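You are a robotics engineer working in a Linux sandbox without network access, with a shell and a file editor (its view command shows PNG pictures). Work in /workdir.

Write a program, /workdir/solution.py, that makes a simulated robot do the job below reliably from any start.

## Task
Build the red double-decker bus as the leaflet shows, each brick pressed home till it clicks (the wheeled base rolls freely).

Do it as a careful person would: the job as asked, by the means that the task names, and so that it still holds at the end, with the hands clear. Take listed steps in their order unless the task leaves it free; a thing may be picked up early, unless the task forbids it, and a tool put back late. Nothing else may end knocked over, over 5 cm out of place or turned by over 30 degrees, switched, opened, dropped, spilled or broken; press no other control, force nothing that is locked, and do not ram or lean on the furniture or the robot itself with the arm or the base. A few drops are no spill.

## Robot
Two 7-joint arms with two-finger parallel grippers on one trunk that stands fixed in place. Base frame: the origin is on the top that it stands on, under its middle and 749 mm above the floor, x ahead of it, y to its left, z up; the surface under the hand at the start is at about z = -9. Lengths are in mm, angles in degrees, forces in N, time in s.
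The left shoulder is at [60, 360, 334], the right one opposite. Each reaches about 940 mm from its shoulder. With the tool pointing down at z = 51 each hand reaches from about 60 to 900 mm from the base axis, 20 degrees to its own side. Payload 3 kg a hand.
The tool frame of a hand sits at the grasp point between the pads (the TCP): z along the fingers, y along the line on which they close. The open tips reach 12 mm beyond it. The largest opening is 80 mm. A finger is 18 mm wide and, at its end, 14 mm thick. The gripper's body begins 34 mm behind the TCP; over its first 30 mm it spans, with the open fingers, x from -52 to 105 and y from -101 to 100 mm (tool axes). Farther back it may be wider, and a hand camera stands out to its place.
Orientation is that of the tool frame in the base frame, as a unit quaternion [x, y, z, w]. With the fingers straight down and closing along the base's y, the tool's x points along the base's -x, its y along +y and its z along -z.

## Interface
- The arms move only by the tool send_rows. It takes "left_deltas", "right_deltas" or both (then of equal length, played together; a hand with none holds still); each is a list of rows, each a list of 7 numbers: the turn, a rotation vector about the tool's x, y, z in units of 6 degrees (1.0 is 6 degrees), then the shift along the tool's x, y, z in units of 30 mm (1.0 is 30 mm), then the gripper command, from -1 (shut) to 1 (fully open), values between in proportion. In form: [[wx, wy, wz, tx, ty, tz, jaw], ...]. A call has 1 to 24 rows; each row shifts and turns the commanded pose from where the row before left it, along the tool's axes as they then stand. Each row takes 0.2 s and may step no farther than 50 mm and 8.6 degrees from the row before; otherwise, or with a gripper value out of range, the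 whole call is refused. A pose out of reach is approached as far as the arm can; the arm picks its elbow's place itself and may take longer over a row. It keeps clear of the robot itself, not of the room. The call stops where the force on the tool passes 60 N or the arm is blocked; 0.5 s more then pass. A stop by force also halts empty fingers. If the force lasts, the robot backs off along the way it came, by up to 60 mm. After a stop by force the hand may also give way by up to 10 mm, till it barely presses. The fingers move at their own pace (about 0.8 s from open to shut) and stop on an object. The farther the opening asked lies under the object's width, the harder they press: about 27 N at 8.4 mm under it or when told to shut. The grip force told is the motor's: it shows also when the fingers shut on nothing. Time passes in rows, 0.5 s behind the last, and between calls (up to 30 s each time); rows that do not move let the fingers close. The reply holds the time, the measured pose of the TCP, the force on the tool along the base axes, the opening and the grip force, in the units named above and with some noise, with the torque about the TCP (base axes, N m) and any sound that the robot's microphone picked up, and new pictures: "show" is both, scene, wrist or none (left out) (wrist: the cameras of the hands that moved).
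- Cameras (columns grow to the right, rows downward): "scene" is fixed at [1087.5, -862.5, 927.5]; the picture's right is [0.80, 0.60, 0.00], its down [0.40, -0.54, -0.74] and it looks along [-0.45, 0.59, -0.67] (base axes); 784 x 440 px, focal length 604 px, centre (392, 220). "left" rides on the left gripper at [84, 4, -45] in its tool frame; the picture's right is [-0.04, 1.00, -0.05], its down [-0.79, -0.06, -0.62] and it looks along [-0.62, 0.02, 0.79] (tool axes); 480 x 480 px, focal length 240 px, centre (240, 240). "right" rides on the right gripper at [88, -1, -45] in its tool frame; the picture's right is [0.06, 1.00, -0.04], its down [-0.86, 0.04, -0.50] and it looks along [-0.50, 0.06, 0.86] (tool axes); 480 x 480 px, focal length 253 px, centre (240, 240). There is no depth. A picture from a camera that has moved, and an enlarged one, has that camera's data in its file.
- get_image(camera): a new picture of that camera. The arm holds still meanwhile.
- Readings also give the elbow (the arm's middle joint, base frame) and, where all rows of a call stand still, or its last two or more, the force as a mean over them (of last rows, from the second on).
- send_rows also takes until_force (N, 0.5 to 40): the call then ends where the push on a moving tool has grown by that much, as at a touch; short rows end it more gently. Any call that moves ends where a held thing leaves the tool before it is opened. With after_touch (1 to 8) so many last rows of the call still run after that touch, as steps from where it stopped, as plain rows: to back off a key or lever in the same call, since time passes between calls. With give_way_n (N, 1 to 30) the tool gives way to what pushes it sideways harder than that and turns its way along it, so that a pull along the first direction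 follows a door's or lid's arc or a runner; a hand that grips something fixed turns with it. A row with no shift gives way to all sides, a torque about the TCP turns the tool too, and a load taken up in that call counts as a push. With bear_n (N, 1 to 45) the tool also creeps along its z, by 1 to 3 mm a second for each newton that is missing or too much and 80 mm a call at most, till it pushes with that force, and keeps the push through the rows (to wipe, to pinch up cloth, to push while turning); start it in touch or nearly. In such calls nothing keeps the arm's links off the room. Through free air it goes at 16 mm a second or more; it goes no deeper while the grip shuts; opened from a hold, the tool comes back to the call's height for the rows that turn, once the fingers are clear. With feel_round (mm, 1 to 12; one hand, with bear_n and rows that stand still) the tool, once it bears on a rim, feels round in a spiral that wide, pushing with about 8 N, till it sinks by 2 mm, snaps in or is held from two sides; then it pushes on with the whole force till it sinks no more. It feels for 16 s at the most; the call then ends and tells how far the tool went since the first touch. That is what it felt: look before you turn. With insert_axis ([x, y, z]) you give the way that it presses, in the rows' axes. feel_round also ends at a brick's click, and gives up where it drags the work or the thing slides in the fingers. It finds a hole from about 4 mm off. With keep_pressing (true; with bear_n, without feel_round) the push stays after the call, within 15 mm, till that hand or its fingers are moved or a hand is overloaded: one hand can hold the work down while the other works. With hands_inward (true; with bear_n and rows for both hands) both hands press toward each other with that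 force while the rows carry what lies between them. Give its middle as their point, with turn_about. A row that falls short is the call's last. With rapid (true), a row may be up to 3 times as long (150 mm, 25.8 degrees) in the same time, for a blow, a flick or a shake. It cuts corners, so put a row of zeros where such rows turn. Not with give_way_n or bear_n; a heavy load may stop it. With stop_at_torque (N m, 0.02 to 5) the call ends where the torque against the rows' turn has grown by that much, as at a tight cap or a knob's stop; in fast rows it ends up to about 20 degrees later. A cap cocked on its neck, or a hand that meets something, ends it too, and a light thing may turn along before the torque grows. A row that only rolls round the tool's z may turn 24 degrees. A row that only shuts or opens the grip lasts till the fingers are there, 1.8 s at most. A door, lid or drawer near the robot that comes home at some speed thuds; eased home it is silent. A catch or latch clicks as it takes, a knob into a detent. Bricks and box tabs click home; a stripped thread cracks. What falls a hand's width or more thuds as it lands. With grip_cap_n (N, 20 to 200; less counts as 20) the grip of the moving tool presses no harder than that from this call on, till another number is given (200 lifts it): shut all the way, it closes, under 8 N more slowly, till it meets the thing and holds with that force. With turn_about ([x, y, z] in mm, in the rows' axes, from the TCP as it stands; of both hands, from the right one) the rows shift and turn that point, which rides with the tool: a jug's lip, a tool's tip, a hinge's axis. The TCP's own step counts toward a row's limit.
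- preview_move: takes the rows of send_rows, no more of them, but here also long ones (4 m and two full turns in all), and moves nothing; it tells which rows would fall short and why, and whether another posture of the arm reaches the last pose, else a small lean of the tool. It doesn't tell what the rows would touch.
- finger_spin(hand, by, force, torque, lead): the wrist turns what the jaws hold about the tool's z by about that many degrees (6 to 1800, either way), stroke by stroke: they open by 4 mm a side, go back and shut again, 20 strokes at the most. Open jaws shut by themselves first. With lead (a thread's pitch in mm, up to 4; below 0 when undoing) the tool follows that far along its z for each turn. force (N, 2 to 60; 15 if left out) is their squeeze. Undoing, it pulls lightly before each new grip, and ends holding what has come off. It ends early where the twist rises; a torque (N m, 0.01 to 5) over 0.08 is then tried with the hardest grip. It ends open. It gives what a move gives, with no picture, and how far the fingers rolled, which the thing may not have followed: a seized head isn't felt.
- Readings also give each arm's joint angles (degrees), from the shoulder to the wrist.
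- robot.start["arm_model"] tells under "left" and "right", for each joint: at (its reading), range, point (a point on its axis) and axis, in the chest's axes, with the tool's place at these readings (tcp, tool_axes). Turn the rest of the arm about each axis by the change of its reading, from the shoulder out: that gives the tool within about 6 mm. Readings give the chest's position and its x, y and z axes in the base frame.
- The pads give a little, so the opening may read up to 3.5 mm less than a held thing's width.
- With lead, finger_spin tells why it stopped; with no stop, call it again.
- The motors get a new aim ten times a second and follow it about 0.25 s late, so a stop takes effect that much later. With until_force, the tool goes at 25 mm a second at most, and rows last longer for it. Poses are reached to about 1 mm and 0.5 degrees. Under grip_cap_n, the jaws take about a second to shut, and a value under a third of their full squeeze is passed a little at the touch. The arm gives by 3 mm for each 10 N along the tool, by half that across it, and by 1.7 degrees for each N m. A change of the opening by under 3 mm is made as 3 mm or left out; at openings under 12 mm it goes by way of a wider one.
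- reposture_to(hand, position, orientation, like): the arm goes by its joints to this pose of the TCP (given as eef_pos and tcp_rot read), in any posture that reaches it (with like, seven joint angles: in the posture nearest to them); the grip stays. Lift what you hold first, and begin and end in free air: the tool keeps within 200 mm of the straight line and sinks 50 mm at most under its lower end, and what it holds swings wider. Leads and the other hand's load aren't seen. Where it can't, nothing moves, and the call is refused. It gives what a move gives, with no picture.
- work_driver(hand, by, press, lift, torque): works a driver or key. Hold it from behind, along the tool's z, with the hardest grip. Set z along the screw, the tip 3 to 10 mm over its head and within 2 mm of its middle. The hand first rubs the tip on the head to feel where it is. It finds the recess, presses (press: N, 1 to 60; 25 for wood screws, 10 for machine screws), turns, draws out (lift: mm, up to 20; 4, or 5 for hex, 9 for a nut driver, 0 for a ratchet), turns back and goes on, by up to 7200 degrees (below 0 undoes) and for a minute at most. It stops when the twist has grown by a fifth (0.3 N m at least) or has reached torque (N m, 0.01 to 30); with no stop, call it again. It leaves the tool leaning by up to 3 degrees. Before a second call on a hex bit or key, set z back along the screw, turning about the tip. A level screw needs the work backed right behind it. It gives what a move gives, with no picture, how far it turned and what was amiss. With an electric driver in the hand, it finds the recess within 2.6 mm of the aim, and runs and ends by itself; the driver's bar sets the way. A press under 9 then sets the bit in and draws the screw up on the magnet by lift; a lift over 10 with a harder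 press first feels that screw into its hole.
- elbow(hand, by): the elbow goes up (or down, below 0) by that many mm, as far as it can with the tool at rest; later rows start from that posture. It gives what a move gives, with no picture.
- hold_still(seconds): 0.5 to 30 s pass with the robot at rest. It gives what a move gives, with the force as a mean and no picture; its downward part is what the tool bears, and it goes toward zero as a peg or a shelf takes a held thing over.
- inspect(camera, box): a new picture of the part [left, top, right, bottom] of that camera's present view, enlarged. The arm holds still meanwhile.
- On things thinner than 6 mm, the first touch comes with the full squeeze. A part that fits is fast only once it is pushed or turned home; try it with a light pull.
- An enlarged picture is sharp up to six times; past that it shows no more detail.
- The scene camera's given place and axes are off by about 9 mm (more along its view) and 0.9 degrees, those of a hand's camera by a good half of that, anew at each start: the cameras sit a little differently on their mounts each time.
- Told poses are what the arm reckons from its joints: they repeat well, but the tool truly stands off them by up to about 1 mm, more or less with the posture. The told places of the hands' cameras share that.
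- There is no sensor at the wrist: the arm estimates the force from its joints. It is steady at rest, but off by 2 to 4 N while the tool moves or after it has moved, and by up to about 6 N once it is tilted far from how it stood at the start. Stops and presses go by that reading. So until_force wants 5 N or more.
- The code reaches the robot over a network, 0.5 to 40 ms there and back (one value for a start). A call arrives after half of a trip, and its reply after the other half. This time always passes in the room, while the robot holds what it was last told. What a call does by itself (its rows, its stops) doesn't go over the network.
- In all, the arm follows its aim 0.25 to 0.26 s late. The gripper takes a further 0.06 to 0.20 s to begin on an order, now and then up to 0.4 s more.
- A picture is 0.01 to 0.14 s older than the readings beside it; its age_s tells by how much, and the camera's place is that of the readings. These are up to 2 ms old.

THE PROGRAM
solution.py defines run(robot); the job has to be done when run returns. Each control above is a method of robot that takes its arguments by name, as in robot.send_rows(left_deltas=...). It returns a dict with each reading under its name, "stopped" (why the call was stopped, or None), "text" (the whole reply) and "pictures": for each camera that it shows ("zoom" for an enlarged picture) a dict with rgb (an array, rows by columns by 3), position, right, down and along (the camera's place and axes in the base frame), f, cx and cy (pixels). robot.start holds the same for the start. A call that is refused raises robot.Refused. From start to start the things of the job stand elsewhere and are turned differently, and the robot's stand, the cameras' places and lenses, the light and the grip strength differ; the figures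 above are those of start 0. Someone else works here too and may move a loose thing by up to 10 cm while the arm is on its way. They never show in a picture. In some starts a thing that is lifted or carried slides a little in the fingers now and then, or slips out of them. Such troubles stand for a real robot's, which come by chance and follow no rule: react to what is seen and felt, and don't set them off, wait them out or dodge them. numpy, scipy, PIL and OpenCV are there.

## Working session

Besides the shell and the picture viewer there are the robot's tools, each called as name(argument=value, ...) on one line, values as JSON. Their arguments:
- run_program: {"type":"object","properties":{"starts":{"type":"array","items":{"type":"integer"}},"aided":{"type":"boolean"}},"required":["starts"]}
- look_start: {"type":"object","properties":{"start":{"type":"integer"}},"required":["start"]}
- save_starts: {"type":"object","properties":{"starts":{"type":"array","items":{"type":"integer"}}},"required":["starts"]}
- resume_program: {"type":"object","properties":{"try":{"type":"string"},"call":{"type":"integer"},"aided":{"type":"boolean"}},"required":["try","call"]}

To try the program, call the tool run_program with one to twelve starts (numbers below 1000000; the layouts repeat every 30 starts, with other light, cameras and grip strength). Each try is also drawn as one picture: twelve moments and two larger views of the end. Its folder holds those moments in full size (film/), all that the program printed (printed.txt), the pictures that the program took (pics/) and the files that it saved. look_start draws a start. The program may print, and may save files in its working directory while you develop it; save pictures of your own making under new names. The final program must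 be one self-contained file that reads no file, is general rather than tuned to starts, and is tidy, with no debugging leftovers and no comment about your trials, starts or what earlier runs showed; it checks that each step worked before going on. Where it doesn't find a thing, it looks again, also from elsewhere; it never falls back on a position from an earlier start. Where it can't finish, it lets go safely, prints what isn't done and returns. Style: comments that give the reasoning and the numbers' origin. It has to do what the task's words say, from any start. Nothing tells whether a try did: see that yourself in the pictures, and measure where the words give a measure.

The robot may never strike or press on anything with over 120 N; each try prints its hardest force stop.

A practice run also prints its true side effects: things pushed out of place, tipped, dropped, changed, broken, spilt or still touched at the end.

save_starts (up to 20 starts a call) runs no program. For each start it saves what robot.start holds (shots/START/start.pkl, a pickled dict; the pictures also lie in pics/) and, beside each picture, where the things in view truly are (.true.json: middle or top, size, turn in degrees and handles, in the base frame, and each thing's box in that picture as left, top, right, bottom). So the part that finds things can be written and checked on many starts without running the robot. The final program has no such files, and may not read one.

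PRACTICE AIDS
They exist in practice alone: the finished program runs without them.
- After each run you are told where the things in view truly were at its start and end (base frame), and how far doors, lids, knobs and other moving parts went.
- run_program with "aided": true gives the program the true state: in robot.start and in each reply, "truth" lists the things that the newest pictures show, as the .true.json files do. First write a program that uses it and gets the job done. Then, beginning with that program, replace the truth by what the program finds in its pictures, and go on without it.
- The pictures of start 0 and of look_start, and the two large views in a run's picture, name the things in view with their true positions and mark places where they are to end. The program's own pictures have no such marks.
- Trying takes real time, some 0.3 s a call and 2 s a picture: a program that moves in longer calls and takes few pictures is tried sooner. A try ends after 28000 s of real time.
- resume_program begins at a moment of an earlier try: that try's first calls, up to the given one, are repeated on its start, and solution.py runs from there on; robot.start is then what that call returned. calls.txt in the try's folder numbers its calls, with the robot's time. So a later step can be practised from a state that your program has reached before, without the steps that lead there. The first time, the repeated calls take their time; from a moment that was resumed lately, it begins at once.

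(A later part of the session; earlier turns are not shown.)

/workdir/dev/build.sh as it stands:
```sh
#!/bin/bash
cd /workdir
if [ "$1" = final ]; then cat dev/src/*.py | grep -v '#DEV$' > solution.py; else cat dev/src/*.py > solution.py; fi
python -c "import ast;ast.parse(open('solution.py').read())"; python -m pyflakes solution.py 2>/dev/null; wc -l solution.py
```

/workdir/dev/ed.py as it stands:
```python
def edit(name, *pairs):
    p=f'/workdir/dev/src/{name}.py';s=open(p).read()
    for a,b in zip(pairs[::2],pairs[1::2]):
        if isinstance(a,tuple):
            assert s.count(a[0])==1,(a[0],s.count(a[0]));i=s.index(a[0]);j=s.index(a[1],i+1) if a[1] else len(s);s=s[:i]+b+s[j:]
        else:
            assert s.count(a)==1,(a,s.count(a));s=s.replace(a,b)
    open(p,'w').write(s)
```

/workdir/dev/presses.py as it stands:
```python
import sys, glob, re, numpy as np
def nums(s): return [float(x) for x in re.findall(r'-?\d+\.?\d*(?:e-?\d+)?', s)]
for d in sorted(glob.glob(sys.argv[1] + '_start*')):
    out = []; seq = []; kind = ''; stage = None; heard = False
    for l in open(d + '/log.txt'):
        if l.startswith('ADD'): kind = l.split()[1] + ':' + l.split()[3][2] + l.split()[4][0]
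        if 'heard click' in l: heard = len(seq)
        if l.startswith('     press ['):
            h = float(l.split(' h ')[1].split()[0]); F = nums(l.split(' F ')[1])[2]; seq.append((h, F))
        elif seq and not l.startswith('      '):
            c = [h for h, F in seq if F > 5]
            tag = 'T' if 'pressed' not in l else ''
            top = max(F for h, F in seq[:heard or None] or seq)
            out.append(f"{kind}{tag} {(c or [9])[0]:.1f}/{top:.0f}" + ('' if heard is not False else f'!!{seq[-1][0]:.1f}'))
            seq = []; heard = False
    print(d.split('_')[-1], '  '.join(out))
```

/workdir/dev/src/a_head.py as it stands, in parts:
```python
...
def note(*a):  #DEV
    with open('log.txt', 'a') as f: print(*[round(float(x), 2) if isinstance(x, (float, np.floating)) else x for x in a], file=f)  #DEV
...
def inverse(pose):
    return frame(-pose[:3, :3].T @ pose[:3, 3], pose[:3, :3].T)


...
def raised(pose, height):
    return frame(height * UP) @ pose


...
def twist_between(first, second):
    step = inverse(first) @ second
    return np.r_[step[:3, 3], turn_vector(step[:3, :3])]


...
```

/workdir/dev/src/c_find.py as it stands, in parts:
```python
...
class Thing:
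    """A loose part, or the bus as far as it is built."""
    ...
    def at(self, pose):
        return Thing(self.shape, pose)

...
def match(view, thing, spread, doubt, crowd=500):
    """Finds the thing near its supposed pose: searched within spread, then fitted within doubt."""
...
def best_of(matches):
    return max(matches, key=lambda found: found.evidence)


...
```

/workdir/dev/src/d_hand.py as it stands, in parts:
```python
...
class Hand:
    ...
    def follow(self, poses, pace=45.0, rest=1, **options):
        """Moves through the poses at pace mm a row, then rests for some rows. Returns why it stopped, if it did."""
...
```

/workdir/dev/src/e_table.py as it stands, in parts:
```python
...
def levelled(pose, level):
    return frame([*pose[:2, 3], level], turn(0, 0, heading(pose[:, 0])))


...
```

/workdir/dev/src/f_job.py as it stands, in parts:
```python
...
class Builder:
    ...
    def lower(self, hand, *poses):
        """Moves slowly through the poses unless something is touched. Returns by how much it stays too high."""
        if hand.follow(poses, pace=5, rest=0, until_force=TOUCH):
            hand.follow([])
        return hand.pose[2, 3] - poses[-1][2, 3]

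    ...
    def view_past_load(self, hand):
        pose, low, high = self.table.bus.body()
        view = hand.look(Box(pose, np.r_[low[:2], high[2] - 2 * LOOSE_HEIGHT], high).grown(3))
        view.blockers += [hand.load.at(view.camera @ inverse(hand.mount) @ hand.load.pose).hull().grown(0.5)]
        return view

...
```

```bash
cd /workdir/dev; python presses.py ../runs/024 | cut -c1-9,255-600 | grep -E "181|205|207|209"; awk '/^ADD 10/,/^ADD 11/' ../runs/024_start207/log.txt | grep -vE '^    (red|blue|black|white|yellow) ' | cut -c1-170 | head -120
```

```text
start181 1  14:2bT 4.2/26!!4.5  14:2b 3.0/11  15:4b 3.4/17  16:5p 4.1/14!!4.1  16:5p 3.3/28  17:5p 3.1/23
start205  17:5p 4.4/21!!4.2  17:5p 3.8/17
start207 1:4b 3.3/12  12:2b 3.3/8  13:4b 4.7/12  14:2b 3.1/9  15:4b 3.6/16  16:5p 3.1/16  17:5p 3.2/19
start209 !4.0  17:5p 3.4/26
ADD 10 red 2x4 brick [ 624.89 -147.07    8.93] 521.4 cpu 86.35
   examine right red 2x4 brick mark 0.89 change [ 0.6   1.07 -0.08  0.16 -0.02  0.17] z -0.08 tilt 0.16
   hover right yaw 0 lean 0.0 open 40.6 cost -7.25 mark 0.91 [-0.15 -0.02  0.12 -0.09 -0.14 -0.07]
   shut short 0.25 z 19.15 err [-0.31 -0.15  0.15] 30.8 53.7 [-1.9  1.5 -0.8] 531.1
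   load mark 0.89 [ 0.56 -0.26  0.28  0.01  0.07  0.01] sd [0.11 0.02 0.06 0.11 0.06 0.06]
   bus mark 0.87 [-0.4  -0.13  0.05  0.17  0.02  0.05] sd [0.14 0.23 0.31 0.11 0.1  0.19] [ 35.  20.  14. 124.  -8.  37. -39.]
     stage [ 0.53  0.31 -6.62  0.07  0.08  0.27] away 0.0
     stage [ 0.44  0.21 -5.72 -0.   -0.    0.27] away 0.0
     stage [ 0.15  0.09 -6.02 -0.   -0.    0.27] away 0.0
     press [0.2  0.04 4.32] h 4.32 F [0.  0.4 0.1] lead [-0.22 -0.07 -0.7 ] [-0.19 -0.09  0.1 ]
     press [0.3  0.84 4.22] h 4.22 F [-0.7 -0.3  4.8] lead [-0.47 -0.86 -3.  ] [0.13 0.   0.11]
     press [0.2  0.44 4.22] h 4.22 F [-0.5 -0.5 13.2] lead [-1.16 -1.71 -5.4 ] [-0.22  0.05  0.  ]
   pressed 0 0 click False False [-0.92 -0.38 -4.32 -0.   -0.   -0.3 ] [-0.7  0.8  0. ]
   free? 0.66 [-0.01  1.54 -2.04  1.32 -1.4   0.69]
   straighten [  25.   22.   30.  115.  -15.   46. -121.] [  51.   19.    2.  115.   -1.   46. -130.] [-0.1  -0.81 -0.05 -0.21  0.02  0.15]
   examine right black 2x10 base mark 0.64 change [-1.94 -1.04  4.34  0.49  2.51  0.71] z 4.53 tilt 2.52
   marks 0.85 0.78
   CHECK False [-1.78  0.03  2.94 -0.02 -0.58  0.12]
     press [-0.06 -0.08  3.46] h 3.46 F [ 0.2  0.4 -0.9] lead [0.1  0.05 0.3 ] [ 0.02 -0.09  0.05]
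     press [ 0.14 -0.18  0.36] h 0.36 F [-0.3  0.9 -1. ] lead [-0.03  0.26  1.  ] [ 0.04 -0.12  0.03]
     press [-0.26  1.12 -0.24] h -0.24 F [-0.5  1.3  1.8] lead [ 0.22 -0.79 -0.8 ] [-0.01 -0.09  0.05]
     press [-0.26  0.72 -0.24] h -0.24 F [-0.8  1.6  7.2] lead [ 0.37 -1.13 -3.2 ] [-0.06  0.02  0.01]
     press [-0.26  1.02 -0.24] h -0.24 F [-1.7  1.5 11.4] lead [ 0.01 -2.36 -5.6 ] [-0.08  0.04  0.  ]
     press [-0.16  0.12 -0.24] h -0.24 F [-1.7  1.7 15.2] lead [-0.56 -2.64 -8.  ] [-0.12  0.09  0.02]
     press [-0.16 -0.18 -0.24] h -0.24 F [-0.9  1.5 20.3] lead [ -1.11  -2.77 -10.4 ] [-0.13  0.11  0.03]
     press [-0.16  0.02 -0.24] h -0.24 F [-2.5  1.4 24.8] lead [ -1.56  -3.19 -12.8 ] [-0.13  0.08  0.02]
     press [-0.16  0.22 -0.24] h -0.24 F [-1.5  1.4 28.1] lead [ -2.21  -3.79 -15.2 ] [-0.16  0.12  0.02]
     press [-0.26  0.62 -0.24] h -0.24 F [-0.8  1.4 34.2] lead [ -2.63  -4.74 -17.6 ] [-0.14  0.19  0.02]
     press [-0.26  0.22 -0.24] h -0.24 F [-0.8  1.6 37. ] lead [ -2.99  -5.21 -20.  ] [-0.19  0.21 -0.01]
     press [-0.26  0.62 -0.34] h -0.34 F [-2.3  1.6 43.5] lead [ -3.35  -6.14 -22.3 ] [-0.23  0.25 -0.02]
     press [-0.26 -0.38 -0.34] h -0.34 F [-1.7  1.  47.4] lead [ -3.89  -5.99 -24.7 ] [-0.18  0.3   0.  ]
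     press [-0.26 -0.18 -0.34] h -0.34 F [ 0.4  1.3 51.2] lead [ -4.36  -6.31 -27.1 ] [-0.25  0.34 -0.04]
   examine right black 2x10 base mark 0.62 change [ 0.88 -0.21 -1.38 -0.22 -0.81 -0.32] z 3.11 tilt 1.69
   marks 0.85 0.77
   CHECK False [-1.9  -0.16  3.79  0.06 -0.14  0.23]
MOVE red 2x4 brick [427.18  70.91  89.97] 574.7
   straighten [ 15.  -1.  23. 143.   1.  38. -48.] [ 15.  -1.  23. 143.   1.  38. -48.] [-0.37 -0.54  0.04 -0.13 -0.13  0.04]
   examine left red 2x4 brick mark 0.85 change [ 0.42  0.41 -0.34 -0.1  -0.15  0.02] z 80.77 tilt 0.21
   hover left yaw 180 lean 0.21 open 40.6 cost -7.25 mark 0.89 [-0.38  0.08 -0.36  0.    0.15 -0.01]
   shut short 0.17 z 99.85 err [-0.63 -0.18  0.07] 30.6 54.6 [1.8 0.3 0.7] 593.4
   free? 0.29 [-4.61 -0.11 -3.65 -0.21  4.86  0.73]
   load mark 0.86 [ 0.6   0.3  -0.23  0.21 -0.13  0.  ] sd [0.14 0.03 0.06 0.11 0.06 0.07]
   put red 2x4 brick [578.11  85.18   8.85] -175.53 tipped 0.0 lean 0.52 short -0.13 [-0.4 -0.8  2. ] [ 26.5  36.1   1.3 117.   -2.9  27.2  34.6]
ADD 10 red 2x4 brick [578.11  85.18   8.85] 603.5 cpu 91.68
   examine left red 2x4 brick mark 0.88 change [ 0.01  0.02 -0.62 -0.04  0.14 -0.04] z -0.62 tilt 0.15
   hover left yaw 180 lean 0.0 open 40.6 cost -7.25 mark 0.89 [-0.    0.03 -0.24  0.07  0.1  -0.02]
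   shut short -0.13 z 18.97 err [-0.1  -0.02 -0.03] 30.8 53.9 [1.9 1.4 1.3] 610.0
   load mark 0.85 [-0.03  0.3   0.22  0.03 -0.03 -0.02] sd [0.14 0.02 0.06 0.11 0.06 0.07]
   bus mark 0.86 [ 0.74  1.76 -2.77 -0.17 -1.68 -0.55] sd [0.05 0.03 0.12 0.18 0.13 0.05] [ 12.   6.  25. 145.  -3.  29. -46.]
     stage [ 0.13  0.07 -6.59 -0.16 -0.24  0.14] away 0.0
     press [0.33 0.63 4.19] h 4.19 F [-0.2 -0.5 -0.8] lead [-0.32 -0.6   0.  ] [-0.07 -0.04  0.  ]
     press [ 0.43 -1.27  3.99] h 3.99 F [0.  1.1 4. ] lead [-0.71  0.73 -2.2 ] [-0.12  0.1   0.  ]
     press [ 0.43 -0.17  3.69] h 3.69 F [-0.6 -0.7 11.3] lead [-1.61  1.23 -4.3 ] [ 0.18  0.22 -0.02]
     press [0.33 0.53 3.99] h 3.99 F [ 0.4 -0.6 17.1] lead [-2.49  1.02 -7.  ] [0.18 0.25 0.03]
   pressed 0 0 click False False [ 0.32  0.27 -3.99 -0.07 -0.32  0.14] [ 0.2 -0.9 -0.9]
   free? 0.52 [-7.17  1.04 -6.1   0.31  5.44 -1.04]
   load mark 0.85 [ 0.    0.    0.   -0.01 -0.03 -0.01] sd [0.14 0.02 0.06 0.11 0.06 0.07]
   bus mark 0.84 [ 0.22 -0.15 -0.15  0.01 -0.01 -0.  ] sd [0.04 0.03 0.11 0.18 0.13 0.05] [ 12.   7.  25. 144.  -6.  30. -44.]
     stage [-0.12  0.31 -5.95  0.14  0.12  0.06] away 0.0
     stage [-0.11  0.21 -6.15  0.14  0.12  0.06] away 0.0
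     press [ 0.38 -0.11  4.15] h 4.15 F [-1.   0.   2.2] lead [-0.35  0.08 -0.4 ] [ 0.01 -0.06  0.05]
     press [0.38 0.19 4.05] h 4.05 F [-0.3 -0.4  5.4] lead [-0.77 -0.13 -2.7 ] [-0.08  0.02  0.02]
     press [ 0.38 -0.51  4.05] h 4.05 F [-0.7  1.7 13.6] lead [-1.68  0.81 -5.1 ] [ 0.14  0.23 -0.03]
     press [ 0.28 -0.01  3.95] h 3.95 F [ 0.8  2.2 16.4] lead [-2.54  1.36 -7.4 ] [-0.55  0.13  0.05]
   pressed 0 0 click False False [ 0.29  0.12 -3.95  0.06  0.19  0.15] [-0.2  0.7  0.9]
   free? 0.85 [-0.19  0.15 -8.91 -0.08  0.12 -0.03]
   load mark 0.85 [ 0.01  0.01  0.04  0.05  0.02 -0.02] sd [0.14 0.02 0.06 0.11 0.06 0.07]
   bus mark 0.84 [-0.06  0.15  0.   -0.01 -0.01 -0.03] sd [0.04 0.03 0.11 0.17 0.13 0.05] [ 12.   7.  25. 144.  -6.  29. -44.]
     stage [ 0.57  0.47 -5.99  0.05 -0.07 -0.18] away 0.0
     stage [ 0.13 -0.46 -5.7   0.05 -0.07 -0.18] away 0.0
     stage [-0.21  0.12 -6.19  0.05 -0.07 -0.18] away 0.0
     press [ 0.5  -0.11  4.19] h 4.19 F [-1.3  0.   3. ] lead [-0.48  0.07 -0.4 ] [-0.07 -0.07 -0.11]
     press [ 0.3  -0.21  4.19] h 4.19 F [0.2 0.6 7.4] lead [-0.83  0.26 -2.8 ] [ 0.   -0.09 -0.12]
     press [ 0.2  -0.51  3.79] h 3.79 F [-3.5  0.5 13.3] lead [-1.51  1.24 -4.8 ] [-0.27 -0.23 -0.15]
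     press [-0.1   0.69  3.79] h 3.79 F [-1.9  1.6 22.8] lead [-2.36  0.95 -7.2 ] [-0.46  0.03 -0.18]
   pressed 0.6 0 click False False [ 0.49  0.05 -3.79 -0.02 -0.32 -0.18] [0.2 0.1 2.6]
   free? 0.87 [-0.38  0.24 -8.96  0.01  0.1  -0.01]
   load mark 0.85 [-0.05  0.    0.03  0.01  0.02 -0.03] sd [0.14 0.02 0.06 0.11 0.06 0.07]
   bus mark 0.85 [-0.06  0.19  0.07  0.02 -0.01 -0.03] sd [0.04 0.03 0.11 0.18 0.13 0.05] [ 12.   7.  25. 144.  -7.  30. -43.]
     stage [ 0.32  0.19 -6.56 -0.13  0.21  0.15] away 0.0
     stage [ 0.13  0.07 -5.96 -0.13  0.21  0.15] away 0.0
     press [0.13 0.12 3.66] h 3.66 F [-0.8  0.1  0.2] lead [-0.12 -0.1  -0.1 ] [-0.07 -0.1  -0.01]
     press [-0.07 -0.38  3.16] h 3.16 F [-2.3  0.   5.3] lead [-0.12  0.32 -2.  ] [-0.15 -0.05  0.02]
     press [ 0.03 -0.68  2.76] h 2.76 F [-0.6  0.5 10.8] lead [-1.01  1.37 -4.  ] [-0.12  0.06 -0.03]
     press [-0.27  0.62  2.66] h 2.66 F [ 0.  -0.4 14.5] lead [-1.37  1.12 -6.3 ] [-0.03  0.03 -0.02]
      heard click 654.2
     press [-0.27  0.32 -0.14] h -0.14 F [-0.9 -0.2 15.8] lead [-1.72  1.32 -5.9 ] [-0.12 -0.06 -0.03]
   pressed -0.6 0 click True True [ 0.33 -0.15  0.14 -0.12 -0.27  0.06] [ 0.2 -0.3  0.8]
   straighten [ 12.  -6.  21. 149.   3.  37.  35.] [ 29.  -5.   4. 149.   0.  37.  37.] [-0.1  -0.26 -0.35 -0.21 -0.01  0.02]
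   examine left black 2x10 base mark 0.78 change [-0.4  -0.04 -0.22 -0.08 -0.06  0.11] z 0.0 tilt 0.12
   marks 0.83 0.77
   CHECK True [-0.1  -0.09  0.04 -0.46  0.16 -0.04]
ADD 11 red 2x4 brick [ 522.94 -172.23    8.23] 661.4 cpu 94.59
```

```bash
cd /workdir/dev; grep -h "   marks" ../runs/024_*/log.txt | awk '{print $3}' | sort -n | head -5 | tr '\n' ' '; grep -h "   marks" ../runs/024_*/log.txt | awk '{print $2}' | sort -n | head -8 | tr '\n' ' '; echo; grep -h "free?" ../runs/024_*/log.txt | cut -c1-70 | sort -k2 -n | tail -22 | paste - -; cat > e7.py <<'EOF'
from ed import edit
edit('f_job', ("        down, lift = hand.pose, 9.0", "        self.lower(hand, down)"),
'''        bus, down, lift = self.table.bus, hand.pose, 9.0
        hand.follow([raised(down, lift)])
        view = self.view_past_load(hand)
        found = best_of([match(view, bus, [1.5, 1.5, 0.5, 0, 0, 1], [9, 9, 2, 1, 1, 3], 300),
                         match(view, bus.at(raised(bus.pose, lift)), [1, 1, 1.5, 1, 2, 1], [2, 2, 3, 3, 5, 3], 300)])
        note('   free?', found.mark, twist_between(bus.pose, found.pose))  #DEV
        if not found.good or (found.pose @ inverse(bus.pose) @ down)[2, 3] < down[2, 3] + lift / 2:
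            return True
''',
("        rest = match(view, Thing(tuple(older), bus.pose)", "    def press_with_fingertips"),
'''        # A part that stands proud has drawn the fit of the whole bus up with it.
        rest = match(view, Thing(tuple(older), levelled(bus.pose, self.table.level)), [2, 2, 1, 0, 0, 1], [9, 9, 3, 1, 1, 3], 400)
        note('   marks', found.mark, rest.mark)  #DEV
        if rest.good:
            bus.pose = rest.pose
        return part.at(found.pose), twist_between(bus.pose @ seat, found.pose)

''')
EOF
PYTHONPATH=. python e7.py; ./build.sh
```

```text
0.63 0.64 0.65 0.65 0.65 0.62 0.65 0.66 0.66 0.66 0.67 0.68 0.68 
   free? 0.39 [-3.41  2.13 -2.71  1.26  5.56 -1.32]	   free? 0.4 [-0.2  -3.52 -3.02 -1.78  1.09  1.12]
   free? 0.41 [-0.82  1.02 -4.56  0.24  0.82 -0.94]	   free? 0.42 [ 4.02  3.01 -3.82  1.55 -3.82  0.82]
   free? 0.46 [-1.18 -1.26 -6.3  -0.35  1.19  0.91]	   free? 0.46 [-3.26 -1.62 -6.52 -0.69  1.97  0.81]
   free? 0.48 [-7.14 -4.51 -6.07 -2.47  3.33  0.57]	   free? 0.5 [-3.89 -0.9  -6.98 -1.01  5.35  0.82]
   free? 0.52 [ 3.78 -2.73 -4.97 -1.68 -3.95 -1.06]	   free? 0.52 [-7.17  1.04 -6.1   0.31  5.44 -1.04]
   free? 0.56 [ 7.11 -5.57 -2.91 -2.48 -5.16 -0.19]	   free? 0.59 [-2.09  0.52 -7.83  0.8   2.53 -0.36]
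   free? 0.6 [10.28 -3.85 -5.45 -1.59 -5.33 -0.98]	   free? 0.66 [-0.01  1.54 -2.04  1.32 -1.4   0.69]
   free? 0.67 [-3.33  0.89 -6.99  1.1   3.2   0.21]	   free? 0.73 [ 7.99  0.78 -2.59  0.04 -5.39 -0.16]
   free? 0.75 [ 0.45  0.16  1.4  -0.09 -0.09 -0.25]	   free? 0.81 [-2.7   0.21 -8.45 -0.03  0.99 -0.05]
   free? 0.82 [-0.74  0.34 -9.11  0.08 -0.09  0.05]	   free? 0.84 [ 0.34 -0.47  0.71  0.13 -0.   -0.31]
   free? 0.85 [-0.19  0.15 -8.91 -0.08  0.12 -0.03]	   free? 0.87 [-0.38  0.24 -8.96  0.01  0.1  -0.01]
1909 solution.py
```

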